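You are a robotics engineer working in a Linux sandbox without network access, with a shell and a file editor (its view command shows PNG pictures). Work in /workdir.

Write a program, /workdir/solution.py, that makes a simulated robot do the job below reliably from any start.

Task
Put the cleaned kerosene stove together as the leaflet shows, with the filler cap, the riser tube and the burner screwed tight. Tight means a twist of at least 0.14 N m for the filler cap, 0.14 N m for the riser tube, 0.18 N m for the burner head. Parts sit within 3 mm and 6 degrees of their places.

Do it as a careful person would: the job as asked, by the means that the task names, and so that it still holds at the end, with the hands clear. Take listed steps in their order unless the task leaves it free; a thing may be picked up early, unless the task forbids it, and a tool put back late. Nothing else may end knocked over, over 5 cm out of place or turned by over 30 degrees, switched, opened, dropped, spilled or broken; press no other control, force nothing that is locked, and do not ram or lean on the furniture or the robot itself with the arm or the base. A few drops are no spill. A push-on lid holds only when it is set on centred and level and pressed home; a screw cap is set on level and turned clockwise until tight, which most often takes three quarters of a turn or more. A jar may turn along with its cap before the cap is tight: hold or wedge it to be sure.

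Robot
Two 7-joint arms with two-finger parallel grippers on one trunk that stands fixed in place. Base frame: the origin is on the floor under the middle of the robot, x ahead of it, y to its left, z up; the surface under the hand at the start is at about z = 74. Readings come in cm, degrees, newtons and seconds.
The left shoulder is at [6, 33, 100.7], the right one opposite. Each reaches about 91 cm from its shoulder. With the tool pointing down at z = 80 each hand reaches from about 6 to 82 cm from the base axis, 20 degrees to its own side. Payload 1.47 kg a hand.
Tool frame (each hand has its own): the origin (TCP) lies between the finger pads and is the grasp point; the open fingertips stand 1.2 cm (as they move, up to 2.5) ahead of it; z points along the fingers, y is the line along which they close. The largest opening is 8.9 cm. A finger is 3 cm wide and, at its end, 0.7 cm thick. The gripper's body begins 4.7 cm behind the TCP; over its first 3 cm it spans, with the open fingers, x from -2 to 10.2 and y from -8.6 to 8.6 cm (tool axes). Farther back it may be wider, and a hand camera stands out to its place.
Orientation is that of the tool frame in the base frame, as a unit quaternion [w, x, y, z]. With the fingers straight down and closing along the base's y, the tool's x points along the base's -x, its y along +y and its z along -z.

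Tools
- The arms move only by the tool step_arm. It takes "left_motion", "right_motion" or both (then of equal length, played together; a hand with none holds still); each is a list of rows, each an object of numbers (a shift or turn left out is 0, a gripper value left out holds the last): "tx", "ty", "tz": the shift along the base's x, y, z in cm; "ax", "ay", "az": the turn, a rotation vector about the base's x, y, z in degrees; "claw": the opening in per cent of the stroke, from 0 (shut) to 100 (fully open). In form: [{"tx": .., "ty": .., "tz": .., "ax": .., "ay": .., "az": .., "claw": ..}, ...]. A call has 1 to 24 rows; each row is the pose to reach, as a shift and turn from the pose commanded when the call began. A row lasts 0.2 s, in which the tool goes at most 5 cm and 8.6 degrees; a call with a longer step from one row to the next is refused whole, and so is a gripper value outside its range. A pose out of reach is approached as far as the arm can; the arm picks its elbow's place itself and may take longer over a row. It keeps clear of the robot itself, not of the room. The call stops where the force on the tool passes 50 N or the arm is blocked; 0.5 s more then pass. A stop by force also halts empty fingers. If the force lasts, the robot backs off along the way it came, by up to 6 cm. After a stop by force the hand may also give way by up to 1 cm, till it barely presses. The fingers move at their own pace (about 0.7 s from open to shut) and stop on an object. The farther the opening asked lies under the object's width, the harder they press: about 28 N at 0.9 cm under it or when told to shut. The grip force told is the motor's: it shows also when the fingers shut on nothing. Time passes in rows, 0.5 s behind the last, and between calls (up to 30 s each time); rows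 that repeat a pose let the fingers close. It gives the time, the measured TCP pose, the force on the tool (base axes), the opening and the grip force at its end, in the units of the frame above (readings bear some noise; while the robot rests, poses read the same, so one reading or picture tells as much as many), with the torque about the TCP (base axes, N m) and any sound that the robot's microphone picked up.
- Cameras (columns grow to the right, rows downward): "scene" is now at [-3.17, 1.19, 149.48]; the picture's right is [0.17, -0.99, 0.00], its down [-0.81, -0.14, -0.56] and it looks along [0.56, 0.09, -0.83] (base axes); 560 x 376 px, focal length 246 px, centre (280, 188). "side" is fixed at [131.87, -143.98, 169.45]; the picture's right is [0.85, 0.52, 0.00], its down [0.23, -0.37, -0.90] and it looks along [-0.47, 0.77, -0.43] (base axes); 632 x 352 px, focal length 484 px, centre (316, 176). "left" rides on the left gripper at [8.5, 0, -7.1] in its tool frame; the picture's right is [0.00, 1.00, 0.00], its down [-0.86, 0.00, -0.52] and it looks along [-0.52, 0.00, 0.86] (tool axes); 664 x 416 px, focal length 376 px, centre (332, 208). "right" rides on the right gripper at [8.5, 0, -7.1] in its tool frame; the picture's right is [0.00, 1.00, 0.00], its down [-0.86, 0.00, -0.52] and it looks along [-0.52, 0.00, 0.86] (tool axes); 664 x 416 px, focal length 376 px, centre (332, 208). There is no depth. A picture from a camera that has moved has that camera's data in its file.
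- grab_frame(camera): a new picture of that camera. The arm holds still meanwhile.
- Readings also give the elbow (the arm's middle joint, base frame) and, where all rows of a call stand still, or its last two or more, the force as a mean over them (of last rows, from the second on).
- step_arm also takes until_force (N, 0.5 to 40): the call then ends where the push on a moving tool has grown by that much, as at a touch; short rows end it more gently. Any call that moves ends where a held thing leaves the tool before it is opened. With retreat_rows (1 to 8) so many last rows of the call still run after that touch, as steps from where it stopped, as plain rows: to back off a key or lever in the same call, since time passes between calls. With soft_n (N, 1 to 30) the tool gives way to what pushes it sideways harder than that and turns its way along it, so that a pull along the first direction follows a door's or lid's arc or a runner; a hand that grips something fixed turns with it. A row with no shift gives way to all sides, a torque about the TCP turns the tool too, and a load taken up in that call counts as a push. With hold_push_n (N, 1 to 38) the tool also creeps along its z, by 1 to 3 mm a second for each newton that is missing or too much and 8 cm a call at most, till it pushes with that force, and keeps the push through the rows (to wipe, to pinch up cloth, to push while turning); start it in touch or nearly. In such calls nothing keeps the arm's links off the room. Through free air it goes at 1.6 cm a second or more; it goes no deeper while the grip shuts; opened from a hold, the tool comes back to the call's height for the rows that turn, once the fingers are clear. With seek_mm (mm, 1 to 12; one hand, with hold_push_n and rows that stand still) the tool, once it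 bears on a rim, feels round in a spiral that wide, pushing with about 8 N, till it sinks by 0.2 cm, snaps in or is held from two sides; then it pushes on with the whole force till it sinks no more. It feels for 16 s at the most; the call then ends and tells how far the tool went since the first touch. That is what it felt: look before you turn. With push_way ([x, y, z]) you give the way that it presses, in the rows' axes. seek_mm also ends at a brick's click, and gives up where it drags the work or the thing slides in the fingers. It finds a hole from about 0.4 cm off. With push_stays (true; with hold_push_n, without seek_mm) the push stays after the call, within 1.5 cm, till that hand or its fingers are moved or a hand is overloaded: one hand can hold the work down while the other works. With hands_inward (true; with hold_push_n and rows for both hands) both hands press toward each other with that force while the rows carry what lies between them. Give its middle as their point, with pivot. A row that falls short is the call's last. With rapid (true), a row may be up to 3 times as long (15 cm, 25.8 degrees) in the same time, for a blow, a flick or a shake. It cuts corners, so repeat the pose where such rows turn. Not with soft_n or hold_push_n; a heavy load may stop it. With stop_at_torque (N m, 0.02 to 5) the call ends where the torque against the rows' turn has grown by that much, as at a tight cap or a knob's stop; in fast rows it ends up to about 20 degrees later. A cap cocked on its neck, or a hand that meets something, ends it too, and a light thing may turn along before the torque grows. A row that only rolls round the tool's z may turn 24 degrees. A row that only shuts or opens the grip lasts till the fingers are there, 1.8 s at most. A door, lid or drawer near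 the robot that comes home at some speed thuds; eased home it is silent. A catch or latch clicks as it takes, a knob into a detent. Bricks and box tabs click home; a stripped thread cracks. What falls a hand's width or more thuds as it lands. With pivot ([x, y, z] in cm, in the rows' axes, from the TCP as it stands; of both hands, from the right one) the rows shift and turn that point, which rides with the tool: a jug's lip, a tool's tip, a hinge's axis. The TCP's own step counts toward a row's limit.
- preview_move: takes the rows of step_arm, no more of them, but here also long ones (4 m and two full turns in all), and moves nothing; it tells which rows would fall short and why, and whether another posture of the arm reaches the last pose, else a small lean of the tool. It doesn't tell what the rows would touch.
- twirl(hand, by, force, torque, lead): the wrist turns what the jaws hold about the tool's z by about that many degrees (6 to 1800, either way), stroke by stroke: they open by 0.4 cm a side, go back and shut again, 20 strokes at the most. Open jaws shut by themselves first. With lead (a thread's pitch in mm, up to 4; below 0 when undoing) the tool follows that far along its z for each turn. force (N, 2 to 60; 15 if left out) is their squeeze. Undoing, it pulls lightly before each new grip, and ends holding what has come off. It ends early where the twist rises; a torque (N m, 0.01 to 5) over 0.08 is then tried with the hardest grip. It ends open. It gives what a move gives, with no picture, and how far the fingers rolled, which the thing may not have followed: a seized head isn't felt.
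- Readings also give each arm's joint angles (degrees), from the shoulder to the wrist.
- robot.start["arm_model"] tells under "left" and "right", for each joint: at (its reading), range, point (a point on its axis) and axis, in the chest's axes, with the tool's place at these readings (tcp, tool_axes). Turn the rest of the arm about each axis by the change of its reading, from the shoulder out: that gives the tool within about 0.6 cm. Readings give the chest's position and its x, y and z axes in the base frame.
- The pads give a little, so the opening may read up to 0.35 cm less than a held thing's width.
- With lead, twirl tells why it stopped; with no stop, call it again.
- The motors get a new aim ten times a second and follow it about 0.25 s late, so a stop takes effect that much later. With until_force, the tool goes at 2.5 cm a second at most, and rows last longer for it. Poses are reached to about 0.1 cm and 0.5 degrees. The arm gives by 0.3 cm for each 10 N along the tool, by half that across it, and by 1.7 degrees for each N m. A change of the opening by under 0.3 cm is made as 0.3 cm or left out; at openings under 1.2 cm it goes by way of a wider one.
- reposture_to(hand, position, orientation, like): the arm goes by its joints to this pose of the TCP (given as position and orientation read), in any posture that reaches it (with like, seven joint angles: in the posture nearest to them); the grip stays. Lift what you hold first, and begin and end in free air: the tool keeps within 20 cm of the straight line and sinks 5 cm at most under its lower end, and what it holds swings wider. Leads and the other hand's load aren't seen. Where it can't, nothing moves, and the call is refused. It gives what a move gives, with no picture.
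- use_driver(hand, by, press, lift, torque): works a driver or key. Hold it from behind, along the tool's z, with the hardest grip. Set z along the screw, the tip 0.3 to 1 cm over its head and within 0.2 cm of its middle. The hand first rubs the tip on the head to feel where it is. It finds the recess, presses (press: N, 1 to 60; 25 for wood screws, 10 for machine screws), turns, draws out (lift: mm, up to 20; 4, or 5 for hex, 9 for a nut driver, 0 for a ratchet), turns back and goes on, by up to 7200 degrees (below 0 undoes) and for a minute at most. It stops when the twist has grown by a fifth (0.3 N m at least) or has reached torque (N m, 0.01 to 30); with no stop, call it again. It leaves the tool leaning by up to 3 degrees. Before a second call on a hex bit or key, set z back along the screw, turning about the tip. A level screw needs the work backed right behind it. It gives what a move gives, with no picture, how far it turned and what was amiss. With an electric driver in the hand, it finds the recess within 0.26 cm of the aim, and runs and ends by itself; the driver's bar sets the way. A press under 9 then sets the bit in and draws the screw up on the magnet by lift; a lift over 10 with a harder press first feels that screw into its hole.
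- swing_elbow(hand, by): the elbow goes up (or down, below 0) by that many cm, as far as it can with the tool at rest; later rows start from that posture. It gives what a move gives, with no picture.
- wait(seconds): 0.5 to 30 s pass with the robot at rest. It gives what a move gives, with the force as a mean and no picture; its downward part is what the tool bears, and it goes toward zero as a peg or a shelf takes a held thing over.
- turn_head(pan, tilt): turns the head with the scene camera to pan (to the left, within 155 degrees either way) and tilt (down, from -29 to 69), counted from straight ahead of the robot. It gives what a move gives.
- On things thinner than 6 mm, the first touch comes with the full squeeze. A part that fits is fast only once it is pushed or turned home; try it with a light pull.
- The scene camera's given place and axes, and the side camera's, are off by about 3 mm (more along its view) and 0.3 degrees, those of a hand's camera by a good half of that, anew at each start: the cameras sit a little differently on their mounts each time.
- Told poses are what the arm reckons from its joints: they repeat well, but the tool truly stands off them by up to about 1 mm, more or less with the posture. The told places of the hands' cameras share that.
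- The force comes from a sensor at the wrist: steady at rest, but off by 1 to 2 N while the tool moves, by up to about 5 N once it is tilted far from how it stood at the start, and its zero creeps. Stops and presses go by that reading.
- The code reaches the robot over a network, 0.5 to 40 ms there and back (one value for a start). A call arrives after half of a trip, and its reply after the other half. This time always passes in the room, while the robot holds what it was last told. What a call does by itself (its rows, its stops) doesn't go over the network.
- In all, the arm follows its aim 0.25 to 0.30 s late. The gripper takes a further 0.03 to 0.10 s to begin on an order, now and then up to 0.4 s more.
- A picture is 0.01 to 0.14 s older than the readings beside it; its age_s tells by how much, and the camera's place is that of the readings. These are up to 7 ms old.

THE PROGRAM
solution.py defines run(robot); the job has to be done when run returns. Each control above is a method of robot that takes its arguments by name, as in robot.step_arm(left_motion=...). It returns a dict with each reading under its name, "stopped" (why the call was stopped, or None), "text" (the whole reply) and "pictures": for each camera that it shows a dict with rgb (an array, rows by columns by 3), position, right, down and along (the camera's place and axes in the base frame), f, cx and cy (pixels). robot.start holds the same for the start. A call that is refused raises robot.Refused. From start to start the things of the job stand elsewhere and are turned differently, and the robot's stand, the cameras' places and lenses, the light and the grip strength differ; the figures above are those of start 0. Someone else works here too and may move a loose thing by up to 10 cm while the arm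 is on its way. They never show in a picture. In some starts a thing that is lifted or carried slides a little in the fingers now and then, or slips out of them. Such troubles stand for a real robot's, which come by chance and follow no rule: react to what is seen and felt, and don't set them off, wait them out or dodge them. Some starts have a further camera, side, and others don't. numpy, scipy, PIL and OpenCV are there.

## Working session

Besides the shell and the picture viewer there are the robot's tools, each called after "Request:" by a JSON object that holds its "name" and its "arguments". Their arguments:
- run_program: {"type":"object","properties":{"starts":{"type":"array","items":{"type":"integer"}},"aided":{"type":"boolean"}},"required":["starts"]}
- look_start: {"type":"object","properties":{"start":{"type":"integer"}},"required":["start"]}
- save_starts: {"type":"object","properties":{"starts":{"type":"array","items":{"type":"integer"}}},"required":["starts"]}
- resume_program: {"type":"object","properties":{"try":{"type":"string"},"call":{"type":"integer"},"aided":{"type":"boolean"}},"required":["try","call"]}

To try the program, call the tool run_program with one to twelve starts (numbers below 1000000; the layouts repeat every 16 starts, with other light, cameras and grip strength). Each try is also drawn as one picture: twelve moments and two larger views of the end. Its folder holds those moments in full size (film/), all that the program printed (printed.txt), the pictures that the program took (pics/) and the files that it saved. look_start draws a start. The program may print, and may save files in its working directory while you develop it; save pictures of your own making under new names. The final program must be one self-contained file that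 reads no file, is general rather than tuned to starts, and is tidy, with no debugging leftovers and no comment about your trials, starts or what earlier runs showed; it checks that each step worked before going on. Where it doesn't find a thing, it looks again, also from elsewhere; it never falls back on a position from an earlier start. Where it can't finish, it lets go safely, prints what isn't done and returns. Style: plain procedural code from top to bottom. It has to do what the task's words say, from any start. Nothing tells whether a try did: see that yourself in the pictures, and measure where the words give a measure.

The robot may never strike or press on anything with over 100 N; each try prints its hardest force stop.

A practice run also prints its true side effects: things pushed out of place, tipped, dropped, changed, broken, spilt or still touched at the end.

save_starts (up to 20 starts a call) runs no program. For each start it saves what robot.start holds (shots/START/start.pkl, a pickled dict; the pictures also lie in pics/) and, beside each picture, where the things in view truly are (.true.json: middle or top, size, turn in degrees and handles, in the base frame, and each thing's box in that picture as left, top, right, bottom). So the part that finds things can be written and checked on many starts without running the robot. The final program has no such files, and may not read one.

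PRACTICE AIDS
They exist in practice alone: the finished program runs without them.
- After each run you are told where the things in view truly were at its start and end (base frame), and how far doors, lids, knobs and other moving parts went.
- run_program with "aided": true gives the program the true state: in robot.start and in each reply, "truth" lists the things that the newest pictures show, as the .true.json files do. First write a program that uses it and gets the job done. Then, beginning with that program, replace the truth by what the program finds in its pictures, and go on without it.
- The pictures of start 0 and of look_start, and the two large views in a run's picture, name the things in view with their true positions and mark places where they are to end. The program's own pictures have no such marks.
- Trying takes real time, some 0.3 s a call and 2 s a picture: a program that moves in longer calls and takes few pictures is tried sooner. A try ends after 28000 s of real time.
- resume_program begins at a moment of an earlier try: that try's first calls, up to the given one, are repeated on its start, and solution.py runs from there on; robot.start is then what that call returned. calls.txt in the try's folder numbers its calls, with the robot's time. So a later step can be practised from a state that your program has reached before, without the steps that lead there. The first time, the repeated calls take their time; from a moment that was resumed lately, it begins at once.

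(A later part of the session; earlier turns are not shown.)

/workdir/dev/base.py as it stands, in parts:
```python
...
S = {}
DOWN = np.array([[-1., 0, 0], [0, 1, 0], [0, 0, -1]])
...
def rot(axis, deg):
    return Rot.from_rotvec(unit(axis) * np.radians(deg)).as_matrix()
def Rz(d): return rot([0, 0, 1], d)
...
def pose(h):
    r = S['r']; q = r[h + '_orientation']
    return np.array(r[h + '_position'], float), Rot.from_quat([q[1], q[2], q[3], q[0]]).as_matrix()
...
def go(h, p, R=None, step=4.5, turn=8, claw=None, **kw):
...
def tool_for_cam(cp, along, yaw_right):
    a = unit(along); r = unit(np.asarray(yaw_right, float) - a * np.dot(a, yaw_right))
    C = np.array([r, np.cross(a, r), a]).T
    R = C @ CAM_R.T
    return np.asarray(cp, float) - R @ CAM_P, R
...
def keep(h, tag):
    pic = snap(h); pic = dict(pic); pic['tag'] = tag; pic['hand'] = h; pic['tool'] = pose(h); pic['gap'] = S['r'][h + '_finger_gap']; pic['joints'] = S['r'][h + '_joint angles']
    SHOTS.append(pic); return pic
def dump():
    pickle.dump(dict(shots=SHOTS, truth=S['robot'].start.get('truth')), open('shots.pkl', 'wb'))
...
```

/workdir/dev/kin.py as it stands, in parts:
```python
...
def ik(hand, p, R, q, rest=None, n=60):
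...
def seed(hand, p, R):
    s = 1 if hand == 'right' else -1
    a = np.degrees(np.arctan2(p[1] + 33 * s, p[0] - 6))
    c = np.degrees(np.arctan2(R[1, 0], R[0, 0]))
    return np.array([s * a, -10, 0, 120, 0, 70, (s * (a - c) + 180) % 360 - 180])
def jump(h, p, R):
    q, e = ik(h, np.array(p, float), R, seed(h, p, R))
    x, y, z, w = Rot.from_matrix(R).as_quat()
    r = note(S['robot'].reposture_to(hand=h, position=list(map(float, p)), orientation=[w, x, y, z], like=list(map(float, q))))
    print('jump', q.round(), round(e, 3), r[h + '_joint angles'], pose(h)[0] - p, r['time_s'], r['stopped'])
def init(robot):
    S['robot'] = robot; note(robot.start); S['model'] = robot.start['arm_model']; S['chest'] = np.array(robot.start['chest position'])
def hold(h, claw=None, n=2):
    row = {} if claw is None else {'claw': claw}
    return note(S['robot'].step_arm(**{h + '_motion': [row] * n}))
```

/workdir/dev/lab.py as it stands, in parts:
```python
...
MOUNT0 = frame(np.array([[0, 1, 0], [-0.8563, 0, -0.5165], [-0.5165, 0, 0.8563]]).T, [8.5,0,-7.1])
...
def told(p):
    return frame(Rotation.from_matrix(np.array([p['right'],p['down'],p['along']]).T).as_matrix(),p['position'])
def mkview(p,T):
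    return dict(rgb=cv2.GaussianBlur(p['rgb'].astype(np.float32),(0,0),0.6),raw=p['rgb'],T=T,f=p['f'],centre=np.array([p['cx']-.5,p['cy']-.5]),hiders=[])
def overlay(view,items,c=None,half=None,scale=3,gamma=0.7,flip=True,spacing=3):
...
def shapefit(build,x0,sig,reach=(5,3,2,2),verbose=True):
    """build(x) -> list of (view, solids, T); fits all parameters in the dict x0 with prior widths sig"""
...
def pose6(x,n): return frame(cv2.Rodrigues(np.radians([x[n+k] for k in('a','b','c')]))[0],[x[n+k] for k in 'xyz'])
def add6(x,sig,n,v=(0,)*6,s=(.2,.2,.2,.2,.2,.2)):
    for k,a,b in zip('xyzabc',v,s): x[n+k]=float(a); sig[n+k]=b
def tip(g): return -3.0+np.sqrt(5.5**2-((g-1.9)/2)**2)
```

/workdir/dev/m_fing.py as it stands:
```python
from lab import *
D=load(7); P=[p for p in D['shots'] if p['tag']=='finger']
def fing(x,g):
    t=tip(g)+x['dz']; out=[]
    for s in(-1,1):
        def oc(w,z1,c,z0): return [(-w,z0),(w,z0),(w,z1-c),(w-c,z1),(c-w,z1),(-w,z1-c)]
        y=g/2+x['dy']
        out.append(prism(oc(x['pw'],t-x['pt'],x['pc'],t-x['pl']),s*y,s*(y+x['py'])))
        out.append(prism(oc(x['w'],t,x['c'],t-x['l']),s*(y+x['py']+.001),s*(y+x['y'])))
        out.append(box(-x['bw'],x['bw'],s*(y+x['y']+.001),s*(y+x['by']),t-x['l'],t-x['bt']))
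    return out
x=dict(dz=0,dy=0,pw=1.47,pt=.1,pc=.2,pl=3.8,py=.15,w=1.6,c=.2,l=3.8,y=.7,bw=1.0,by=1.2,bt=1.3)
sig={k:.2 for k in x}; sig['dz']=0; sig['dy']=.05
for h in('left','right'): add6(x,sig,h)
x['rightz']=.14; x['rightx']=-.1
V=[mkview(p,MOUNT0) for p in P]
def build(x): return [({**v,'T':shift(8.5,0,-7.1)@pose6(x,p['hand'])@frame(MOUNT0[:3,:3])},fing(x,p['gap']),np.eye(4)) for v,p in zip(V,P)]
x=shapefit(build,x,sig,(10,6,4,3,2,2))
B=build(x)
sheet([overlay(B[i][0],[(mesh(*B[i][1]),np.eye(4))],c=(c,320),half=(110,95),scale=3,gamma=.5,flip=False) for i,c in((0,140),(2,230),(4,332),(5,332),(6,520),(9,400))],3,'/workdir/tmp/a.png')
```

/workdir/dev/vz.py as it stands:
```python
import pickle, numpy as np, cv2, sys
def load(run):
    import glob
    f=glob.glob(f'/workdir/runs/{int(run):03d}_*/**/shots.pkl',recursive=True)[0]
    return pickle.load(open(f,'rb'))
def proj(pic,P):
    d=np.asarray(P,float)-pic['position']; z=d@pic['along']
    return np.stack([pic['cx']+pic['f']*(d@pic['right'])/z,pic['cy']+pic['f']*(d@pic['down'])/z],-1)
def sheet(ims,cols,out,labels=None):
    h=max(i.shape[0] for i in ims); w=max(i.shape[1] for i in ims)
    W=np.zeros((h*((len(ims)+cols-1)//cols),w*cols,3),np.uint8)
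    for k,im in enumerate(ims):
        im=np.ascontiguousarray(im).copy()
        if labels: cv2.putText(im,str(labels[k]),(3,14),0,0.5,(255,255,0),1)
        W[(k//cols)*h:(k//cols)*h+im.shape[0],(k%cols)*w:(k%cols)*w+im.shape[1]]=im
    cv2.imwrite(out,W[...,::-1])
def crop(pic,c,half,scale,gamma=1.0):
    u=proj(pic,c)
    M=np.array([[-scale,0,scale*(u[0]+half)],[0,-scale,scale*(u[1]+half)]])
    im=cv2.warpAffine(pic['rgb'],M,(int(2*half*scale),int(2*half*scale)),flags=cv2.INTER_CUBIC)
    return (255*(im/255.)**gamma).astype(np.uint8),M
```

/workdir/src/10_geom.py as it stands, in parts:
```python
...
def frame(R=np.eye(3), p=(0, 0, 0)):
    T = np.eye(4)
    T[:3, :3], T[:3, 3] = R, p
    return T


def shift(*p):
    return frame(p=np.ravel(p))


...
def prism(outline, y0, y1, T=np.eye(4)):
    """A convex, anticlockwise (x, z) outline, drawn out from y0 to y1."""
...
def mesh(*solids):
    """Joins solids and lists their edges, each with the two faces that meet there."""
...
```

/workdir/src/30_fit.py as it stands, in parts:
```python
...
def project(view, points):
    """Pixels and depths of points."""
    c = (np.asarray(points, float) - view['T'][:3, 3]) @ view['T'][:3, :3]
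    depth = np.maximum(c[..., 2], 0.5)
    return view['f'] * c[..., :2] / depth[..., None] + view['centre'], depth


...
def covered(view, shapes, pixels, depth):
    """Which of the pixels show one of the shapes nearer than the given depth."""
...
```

View /workdir/tmp/a.png

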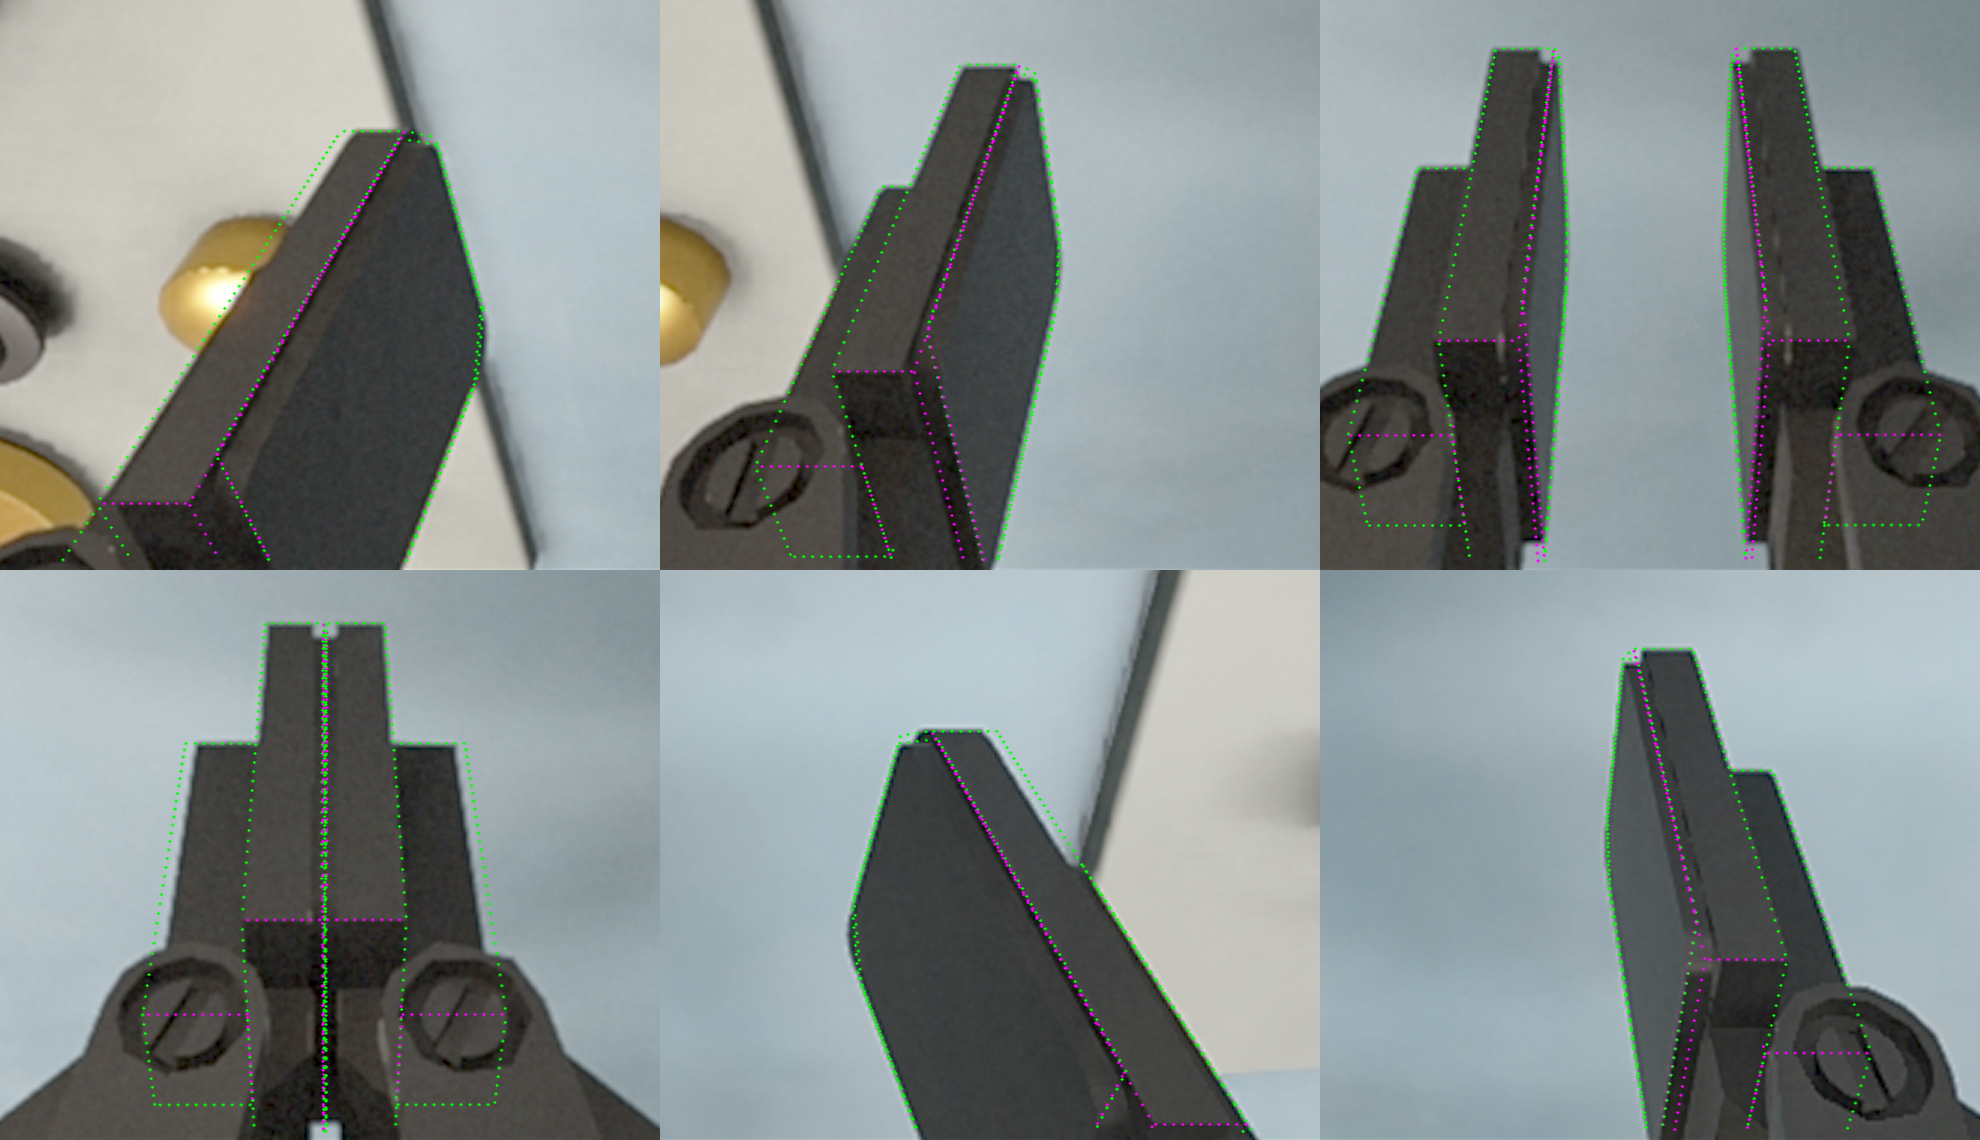

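```bash
cd /workdir/dev; sed -i 's/^x=dict(dz.*/x=dict(dz=0,dy=0,pw=1.5,pt=.12,pc=.05,pl=3.8,py=.15,w=1.6,c=.03,l=4.0,y=.53,bw=1.0,by=1.15,bt=1.5)/; s/^sig={k:.2 for k in x}; sig\[.dz.\]=0; sig\[.dy.\]=.05/sig={k:.2 for k in x}; sig.update(dz=0,dy=.03,py=.01,c=0,pc=.1)/' m_fing.py; sed -i "s/^x\['rightz'\].*/x['rightz']=.04; x['rightx']=-.15; x['leftz']=.2/" m_fing.py; python3 m_fing.py
```

```text
support 0.405 dy=-0.030 pw=1.609 pt=-0.006 pc=0.441 pl=3.725 py=0.023 w=1.409 l=3.774 y=0.740 bw=0.602 by=1.432 bt=0.942 leftx=-0.041 lefty=-0.006 leftz=0.299 lefta=0.123? leftb=0.296? leftc=0.132? rightx=-0.217 righty=0.028 rightz=0.043 righta=-0.050? rightb=0.436? rightc=-0.009?
```

View /workdir/tmp/a.png

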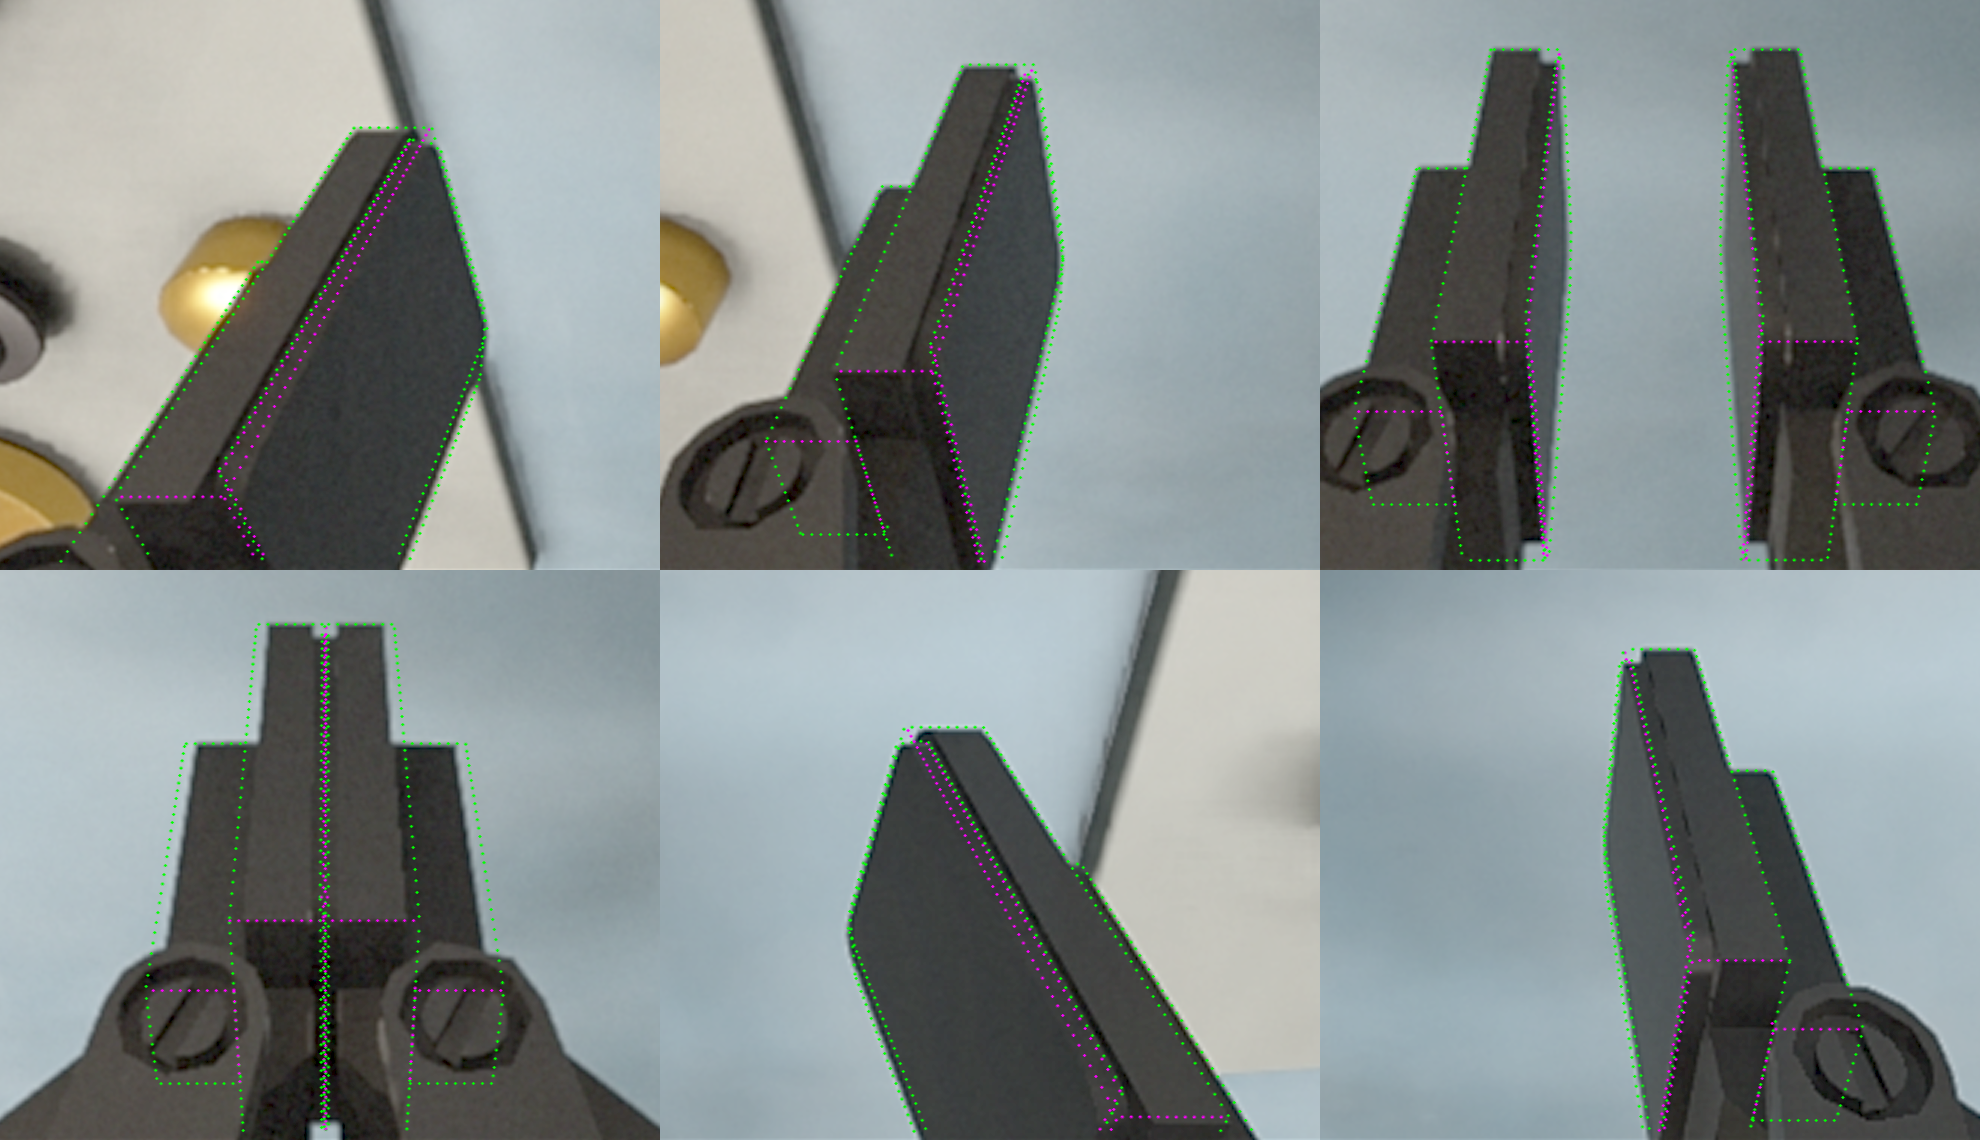

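```bash
cd /workdir/dev; python3 - <<'E'
s=open('m_fing.py').read()
s=s.replace("if p['tag']=='finger']","if p['tag']=='finger' and p['gap']>1]")
import re
s=re.sub(r"x=dict\(dz.*","x=dict(dz=0,dy=0,pw=1.5,pt=.12,pc=.1,pl=3.75,py=.2,w=1.6,c=.02,l=3.9,y=.66,bw=.8,by=1.35,bt=1.1)",s)
s=s.replace("py=.01,c=0,pc=.1","py=0,c=0,pc=0,pt=0.0,pw=.05,w=.05")
s=s.replace("((0,140),(2,230),(4,332),(5,332),(6,520),(9,400))","((0,140),(4,332),(5,520))").replace("(10,6,4,3,2,2)","(6,4,3,2,2)")
open('m_fing.py','w').write(s)
E
python3 m_fing.py
```

```text
support 0.477 dy=0.001 pw=1.508 pl=3.834 w=1.508 l=3.925 y=0.702 bw=0.695 by=1.398 bt=1.099 leftx=0.063 lefty=-0.007 leftz=0.180 lefta=0.127? leftb=0.132? leftc=0.122? rightx=-0.107 righty=0.033 rightz=-0.071 righta=-0.051? rightb=0.219? rightc=0.021?
```

View /workdir/tmp/a.png

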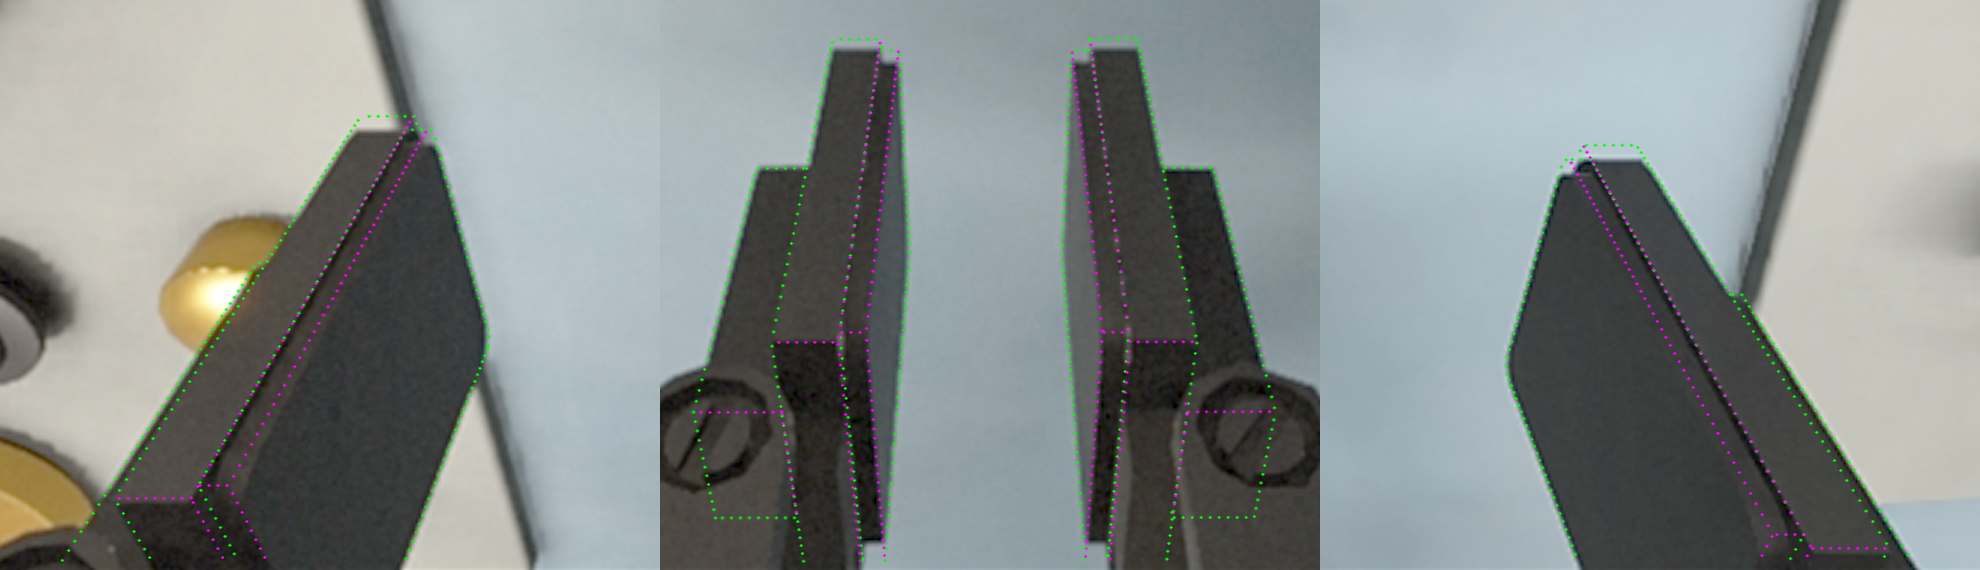

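```bash
cd /workdir/dev; cat > m_fing.py <<'E'
from lab import *
import lab
D=load(7); P=[p for p in D['shots'] if p['tag']=='finger' and p['gap']>1]
def fing(x,g):
    t=tip(g)+x['dz']; out=[]
    def oc(w,z1,c,z0): return [(c-w,z0),(w-c,z0),(w,z0+c),(w,z1-c),(w-c,z1),(c-w,z1),(-w,z1-c),(-w,z0+c)]
    for s in(-1,1):
        y=g/2
        out.append(prism(oc(x['pw'],t-x['pt'],x['pc'],t-x['pl']),s*y,s*(y+x['py'])))
        out.append(prism(oc(x['w'],t,x['c'],t-x['l']),s*(y+x['py']+.001),s*(y+x['y'])))
        out.append(box(-x['bw'],x['bw'],s*(y+x['y']+.001),s*(y+x['by']),t-x['l'],t-x['bt']))
    return out
V=[mkview(p,MOUNT0) for p in P]
o=lab.outline
def oc_(v,m,T,sp=3):
    own,u,n,c=o(v,m,T,sp,False)
    k=~(covered(v,[(m,T)],u+2*n,99)&covered(v,[(m,T)],u-2*n,99))&(np.abs(own[:,2])<9)&((own[:,2]>-0.3)|(own[:,0]<-1))
    return own[k],u[k],n[k],c[k]
lab.outline=oc_
def build(x): return [({**v,'T':shift(8.5,0,-7.1)@pose6(x,p['hand'])@frame(MOUNT0[:3,:3])},fing(x,p['gap']),np.eye(4)) for v,p in zip(V,P)]
rng=np.random.default_rng(0)
for it in range(6):
    x=dict(dz=0,pw=1.48,pt=.12,pc=.25,pl=3.8,py=.2,w=1.6,c=.25,l=4.1,y=.62,bw=.75,by=1.38,bt=1.1)
    sig={k:.1 for k in x}; sig.update(dz=0,py=.02,l=0,pl=0)
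    for k in x: x[k]+=rng.normal()*sig[k]*.5*(it>0)
    for h in('left','right'): add6(x,sig,h)
    x['rightx']=-.15; x['leftz']=.2
    x=shapefit(build,x,sig,(8,6,4,3,2,2))
    if it==0: B=build(x)
sheet([overlay(B[i][0],[(mesh(*B[i][1]),np.eye(4))],c=(c,300),half=(90,70),scale=3,gamma=.5,flip=False) for i,c in((0,140),(4,332),(5,520))],3,'/workdir/tmp/a.png')
E
python3 m_fing.py
```

```text
support 0.855 pw=1.472 pt=0.126 pc=0.209 py=0.203 w=1.542 c=0.218 y=0.696 bw=0.731 by=1.396 bt=1.109 leftx=0.125 lefty=-0.017 leftz=0.191 lefta=0.081? leftb=-0.059? leftc=0.102? rightx=-0.040 righty=0.031 rightz=-0.042 righta=-0.033? rightb=-0.009? rightc=-0.003?
support 0.855 pw=1.467 pt=0.128 pc=0.200 py=0.205 w=1.548 c=0.222 y=0.696 bw=0.735 by=1.397 bt=1.111 leftx=0.130 lefty=-0.016 leftz=0.189 lefta=0.081? leftb=-0.063? leftc=0.104? rightx=-0.036 righty=0.032 rightz=-0.045 righta=-0.031? rightb=-0.008? rightc=-0.004?
support 0.855 pw=1.471 pt=0.127 pc=0.207 py=0.203 w=1.544 c=0.221 y=0.696 bw=0.732 by=1.396 bt=1.113 leftx=0.127 lefty=-0.017 leftz=0.190 lefta=0.082? leftb=-0.063? leftc=0.101? rightx=-0.039 righty=0.032 rightz=-0.043 righta=-0.031? rightb=-0.014? rightc=-0.003?
support 0.857 pw=1.470 pt=0.131 pc=0.204 py=0.205 w=1.545 c=0.224 y=0.696 bw=0.733 by=1.396 bt=1.114 leftx=0.128 lefty=-0.016 leftz=0.187 lefta=0.083? leftb=-0.064? leftc=0.103? rightx=-0.038 righty=0.032 rightz=-0.046 righta=-0.030? rightb=-0.011? rightc=-0.003?
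support 0.854 pw=1.474 pt=0.122 pc=0.215 py=0.204 w=1.539 c=0.213 y=0.697 bw=0.734 by=1.394 bt=1.112 leftx=0.123 lefty=-0.017 leftz=0.194 lefta=0.082? leftb=-0.058? leftc=0.100? rightx=-0.043 righty=0.032 rightz=-0.039 righta=-0.027? rightb=-0.010? rightc=-0.002?
support 0.855 pw=1.471 pt=0.134 pc=0.206 py=0.203 w=1.545 c=0.227 y=0.696 bw=0.732 by=1.397 bt=1.117 leftx=0.127 lefty=-0.016 leftz=0.184 lefta=0.085? leftb=-0.062? leftc=0.103? rightx=-0.039 righty=0.031 rightz=-0.049 righta=-0.030? rightb=-0.007? rightc=-0.006?
```

View /workdir/tmp/a.png

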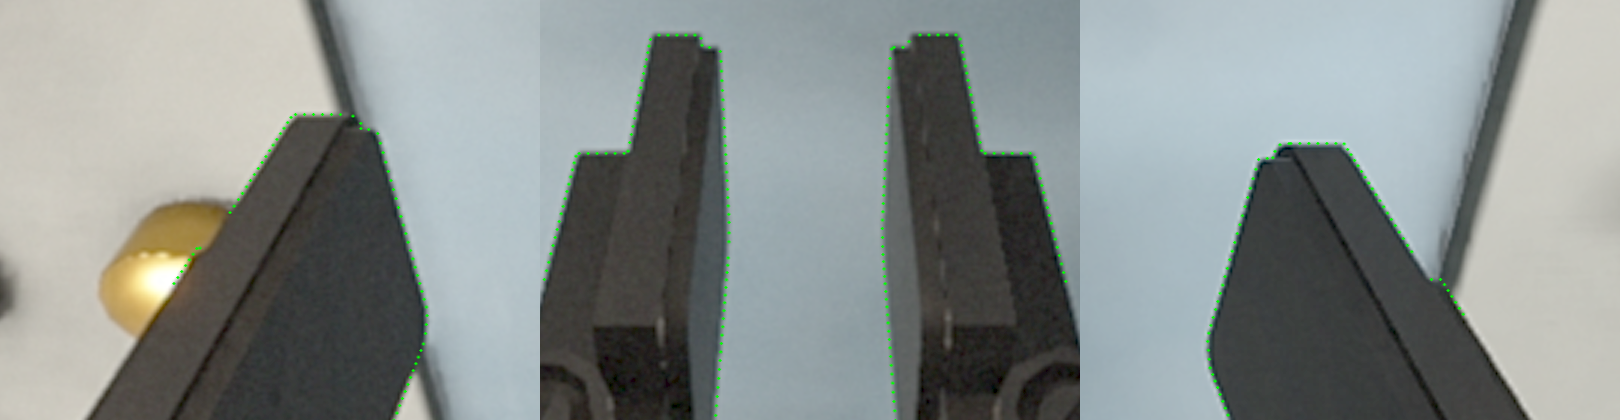

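```bash
cd /workdir; cat > dev/e4.py <<'E'
def look(h, c, az, el, d, tag, top=104, off=0):
    a = Rz(az) @ np.array([np.cos(np.radians(el)), 0, -np.sin(np.radians(el))])
    p, R = tool_for_cam(np.asarray(c) - a * d, rot(Rz(az) @ np.array([0, 1., 0]), -off) @ a, Rz(az) @ np.array([0, 1., 0]))
    q, e = ik(h, p, R, seed(h, p, R))
    if e > 0.01: print(tag, az, el, 'no ik'); return
    p0, R0 = pose(h)
    if p0[2] < top: go(h, np.r_[p0[:2], top], R0)
    try:
        jump(h, np.r_[p[:2], max(top, p[2])], R)
    except S['robot'].Refused as ex:
        print(tag, az, el, ex); return
    go(h, p, R); hold(h)
    keep(h, tag)
def run(robot):
    init(robot)
    T = {t['name']: np.array(t['centre']) for t in robot.start['truth']}
    jump('left', [30, 55, 112], Rz(180) @ DOWN)
    h = 'right'
    for c in (60, 25, 100):
        hold(h, c); keep(h, 'finger')
    for n in ('riser tube', 'burner head'):
        for az, el, d in ((180, 85, 17), (90, 70, 17), (-90, 70, 17), (-170, 45, 17)):
            look(h, T[n], az, el, d, n, 98)
    for n in ('flame cap', 'filler cap', 'spirit cup'):
        look(h, T[n], 100, 28, 17, n, 98)
        look(h, T[n], 180, 80, 17, n, 98)
    look(h, T['pan ring'], 90, 35, 24, 'pan ring', 98)
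    look(h, T['pan ring'] + [-7, 0, 0], 180, 75, 17, 'pan ring', 102)
    c = T['stove tank'] + [0, 0, 1]
    for az, el, d in ((90, 25, 25), (90, 55, 23), (90, 85, 23), (135, 35, 24), (180, 25, 25), (180, 60, 23), (180, 85, 23), (-135, 65, 24), (-90, 75, 23), (45, 60, 23)):
        look(h, c, az, el, d, 'stove tank', 106)
    go(h, pose(h)[0] + [0, 0, 10]); jump(h, [30, -50, 110], Rz(180) @ DOWN)
    h = 'left'
    for cl in (60, 25, 100):
        hold(h, cl); keep(h, 'finger')
    legs = sorted([np.array(t['centre']) for t in robot.start['truth'] if t['name'] == 'stove leg'], key=lambda v: v[0])
    look(h, legs[2] + [0, 0, 7], 184, 25, 19, 'leg', 106)
    look(h, legs[2] + [0, 0, 0], 200, 30, 27, 'leg', 106)
    look(h, legs[1] + [0, 0, 8], 184, 80, 18, 'leg', 106)
    look(h, legs[1] + [0, 0, 4], -86, 45, 23, 'leg', 106)
    look(h, legs[1] + [0, 0, 4], -130, 50, 23, 'leg', 106)
    for az, el, d in ((180, 70, 17), (-90, 70, 17), (-150, 45, 18)):
        look(h, T['pump plunger'], az, el, d, 'pump plunger', 106)
    dump()
E
cat dev/base.py dev/kin.py dev/e4.py | sed "s/    print('jump'.*//" > solution.py
```

```text
(no output)
```

Request:
{"name": "run_program", "arguments": {"starts": [11], "aided": true}}

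```text
start 11: the program ran to its end; ended at 202 s after 165 calls; force stops 0; side effects: none; picture: runs/008_start11/film.png
truly, at the start (base frame, cm): stove tank middle [34.9, 11.3, 79.4], turned -89.0 degrees; spirit cup middle [26.6, -22.5, 75.4], turned -13.0 degrees; flame ring middle [37.0, -12.5, 75.7], turned -90.0 degrees; flame cap middle [35.2, -22.6, 75.9], turned -49.0 degrees; pump plunger middle [57.6, 41.0, 75.1], turned -80.0 degrees; stove leg middle [33.8, 30.2, 84.3], turned -86.0 degrees; stove leg middle [39.3, 30.6, 84.3], turned -86.0 degrees; stove leg middle [44.8, 30.9, 84.3], turned -86.0 degrees; pan ring middle [49.0, -20.0, 76.1], turned -90.0 degrees; filler cap middle [36.0, -31.1, 75.6], turned 150.0 degrees; riser tube middle [29.3, -29.2, 76.1], turned 29.0 degrees; burner head middle [45.0, -4.3, 76.1], turned -132.0 degrees; burner parts board middle [41.5, -20.0, 74.8], turned -90.0 degrees; leg rack middle [42.2, 32.8, 75.9], turned -86.0 degrees
truly, at the end (base frame, cm): stove tank middle [34.9, 11.3, 79.4], turned -89.0 degrees; spirit cup middle [26.6, -22.5, 75.4], turned -13.0 degrees; flame ring middle [37.0, -12.5, 75.7], turned -90.0 degrees; flame cap middle [35.2, -22.6, 75.9], turned -49.0 degrees; pump plunger middle [57.6, 41.0, 75.1], turned -80.0 degrees; stove leg middle [33.8, 30.2, 84.3], turned -86.0 degrees; stove leg middle [39.3, 30.6, 84.3], turned -86.0 degrees; stove leg middle [44.8, 30.9, 84.3], turned -86.0 degrees; pan ring middle [49.0, -20.0, 76.1], turned -90.0 degrees; filler cap middle [36.0, -31.1, 75.6], turned 150.0 degrees; riser tube middle [29.3, -29.2, 76.1], turned 29.0 degrees; burner head middle [45.0, -4.3, 76.1], turned -132.0 degrees; leg rack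 middle [42.2, 32.8, 75.9], turned -86.0 degrees; yellow school t-shirt middle [72.9, 22.0, 77.5], its own corners (two of the hem, then the upper outer ends) [[64.8, 22.5, 74.2], [72.4, 24.3, 74.1], [74.5, 12.2, 74.1], [66.8, 29.3, 74.3]], the middle of its top edge [82.1, 16.7, 74.2], 17% lying open
riser tube 180 85 no ik
filler cap 180 80 no ik
spirit cup 180 80 no ik
stove tank 180 25 it found no way there; nothing moved
```

```bash
cd /workdir/dev; cat > m_common.py <<'E'
from lab import *
def fingers(g):
    t=tip(g); out=[]
    def oc(w,z1,c,z0): return [(c-w,z0),(w-c,z0),(w,z0+c),(w,z1-c),(w-c,z1),(c-w,z1),(-w,z1-c),(-w,z0+c)]
    for s in(-1,1):
        y=g/2
        out+= [prism(oc(1.47,t-.128,.206,t-3.8),s*y,s*(y+.204)),prism(oc(1.544,t,.22,t-4.1),s*(y+.205),s*(y+.696)),box(-.733,.733,s*(y+.697),s*(y+1.396),t-4.1,t-1.112)]
    return mesh(*out)
def calib(P):
    import lab
    x={};sig={}; add6(x,sig,'m',s=(.2,.2,.2,.17,.17,.17))
    V=[mkview(p,MOUNT0) for p in P]; F=[fingers(p['gap']) for p in P]
    o=lab.outline
    def oc_(v,m,T,sp=3):
        own,u,n,c=o(v,m,T,sp,False)
        k=~(covered(v,[(m,T)],u+2*n,99)&covered(v,[(m,T)],u-2*n,99))&((own[:,2]>-0.3)|(own[:,0]<-1))
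        return own[k],u[k],n[k],c[k]
    lab.outline=oc_
    M=lambda x: shift(8.5,0,-7.1)@pose6(x,'m')@frame(MOUNT0[:3,:3])
    S=[[(f['V'],f['F'])] for f in F]
    x=shapefit(lambda x:[({**v,'T':M(x)},s,np.eye(4)) for v,s in zip(V,S)],x,sig,(14,8,4,2,2))
    lab.outline=o
    return M(x)
NOM={'left':shift(8.53,0,-7.12)@frame(MOUNT0[:3,:3]),'right':shift(8.53,0,-6.95)@frame(MOUNT0[:3,:3])}
def views(run,calrun=None):
    D=load(run); C=load(calrun) if calrun else D
    M={h:calib([p for p in C['shots'] if p['tag']=='finger' and p['hand']==h and p['gap']>1]) for h in('left','right')}
    out=[]
    for p in D['shots']:
        tool=told(p)@np.linalg.inv(NOM[p['hand']]); v=mkview(p,tool@M[p['hand']]); v['hiders']=[(fingers(p['gap']),tool)]; v['tag']=p['tag']; v['hand']=p['hand']; v['tool']=tool; out.append(v)
    return out,D['truth']
if __name__=='__main__':
    A=views(5,7); B=views(8); pickle.dump((A,B),open('/workdir/tmp/views.pkl','wb'))
    V,tr=B; T={t['name']:np.array(t['centre']) for t in tr}
    ims=[];lab_=[]
    for i,v in enumerate(V):
        if v['tag'] in('riser tube','burner head','pump plunger','flame cap') :
            ims.append(overlay(v,[],c=project(v,T[v['tag']])[0],half=88,scale=2.25)); lab_.append(i)
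    sheet(ims,4,'/workdir/tmp/a.png',lab_)
    print([(i,v['tag']) for i,v in enumerate(V)])
E
python3 m_common.py
```

```text
support 0.874 mx=0.123 my=-0.020 mz=0.186 ma=0.073? mb=-0.033? mc=0.092?
support 0.836 mx=-0.037 my=0.032 mz=-0.041 ma=-0.029? mb=-0.024? mc=-0.003?
support 0.702 mx=-0.073 my=0.056 mz=0.277 ma=0.030? mb=-0.046? mc=0.010?
support 0.854 mx=0.245 my=0.017 mz=-0.253 ma=-0.053? mb=-0.033? mc=-0.010?
[(0, 'finger'), (1, 'finger'), (2, 'finger'), (3, 'riser tube'), (4, 'riser tube'), (5, 'riser tube'), (6, 'burner head'), (7, 'burner head'), (8, 'burner head'), (9, 'burner head'), (10, 'flame cap'), (11, 'flame cap'), (12, 'filler cap'), (13, 'spirit cup'), (14, 'pan ring'), (15, 'pan ring'), (16, 'stove tank'), (17, 'stove tank'), (18, 'stove tank'), (19, 'stove tank'), (20, 'stove tank'), (21, 'stove tank'), (22, 'stove tank'), (23, 'stove tank'), (24, 'stove tank'), (25, 'finger'), (26, 'finger'), (27, 'finger'), (28, 'leg'), (29, 'leg'), (30, 'leg'), (31, 'leg'), (32, 'leg'), (33, 'pump plunger'), (34, 'pump plunger'), (35, 'pump plunger')]
```

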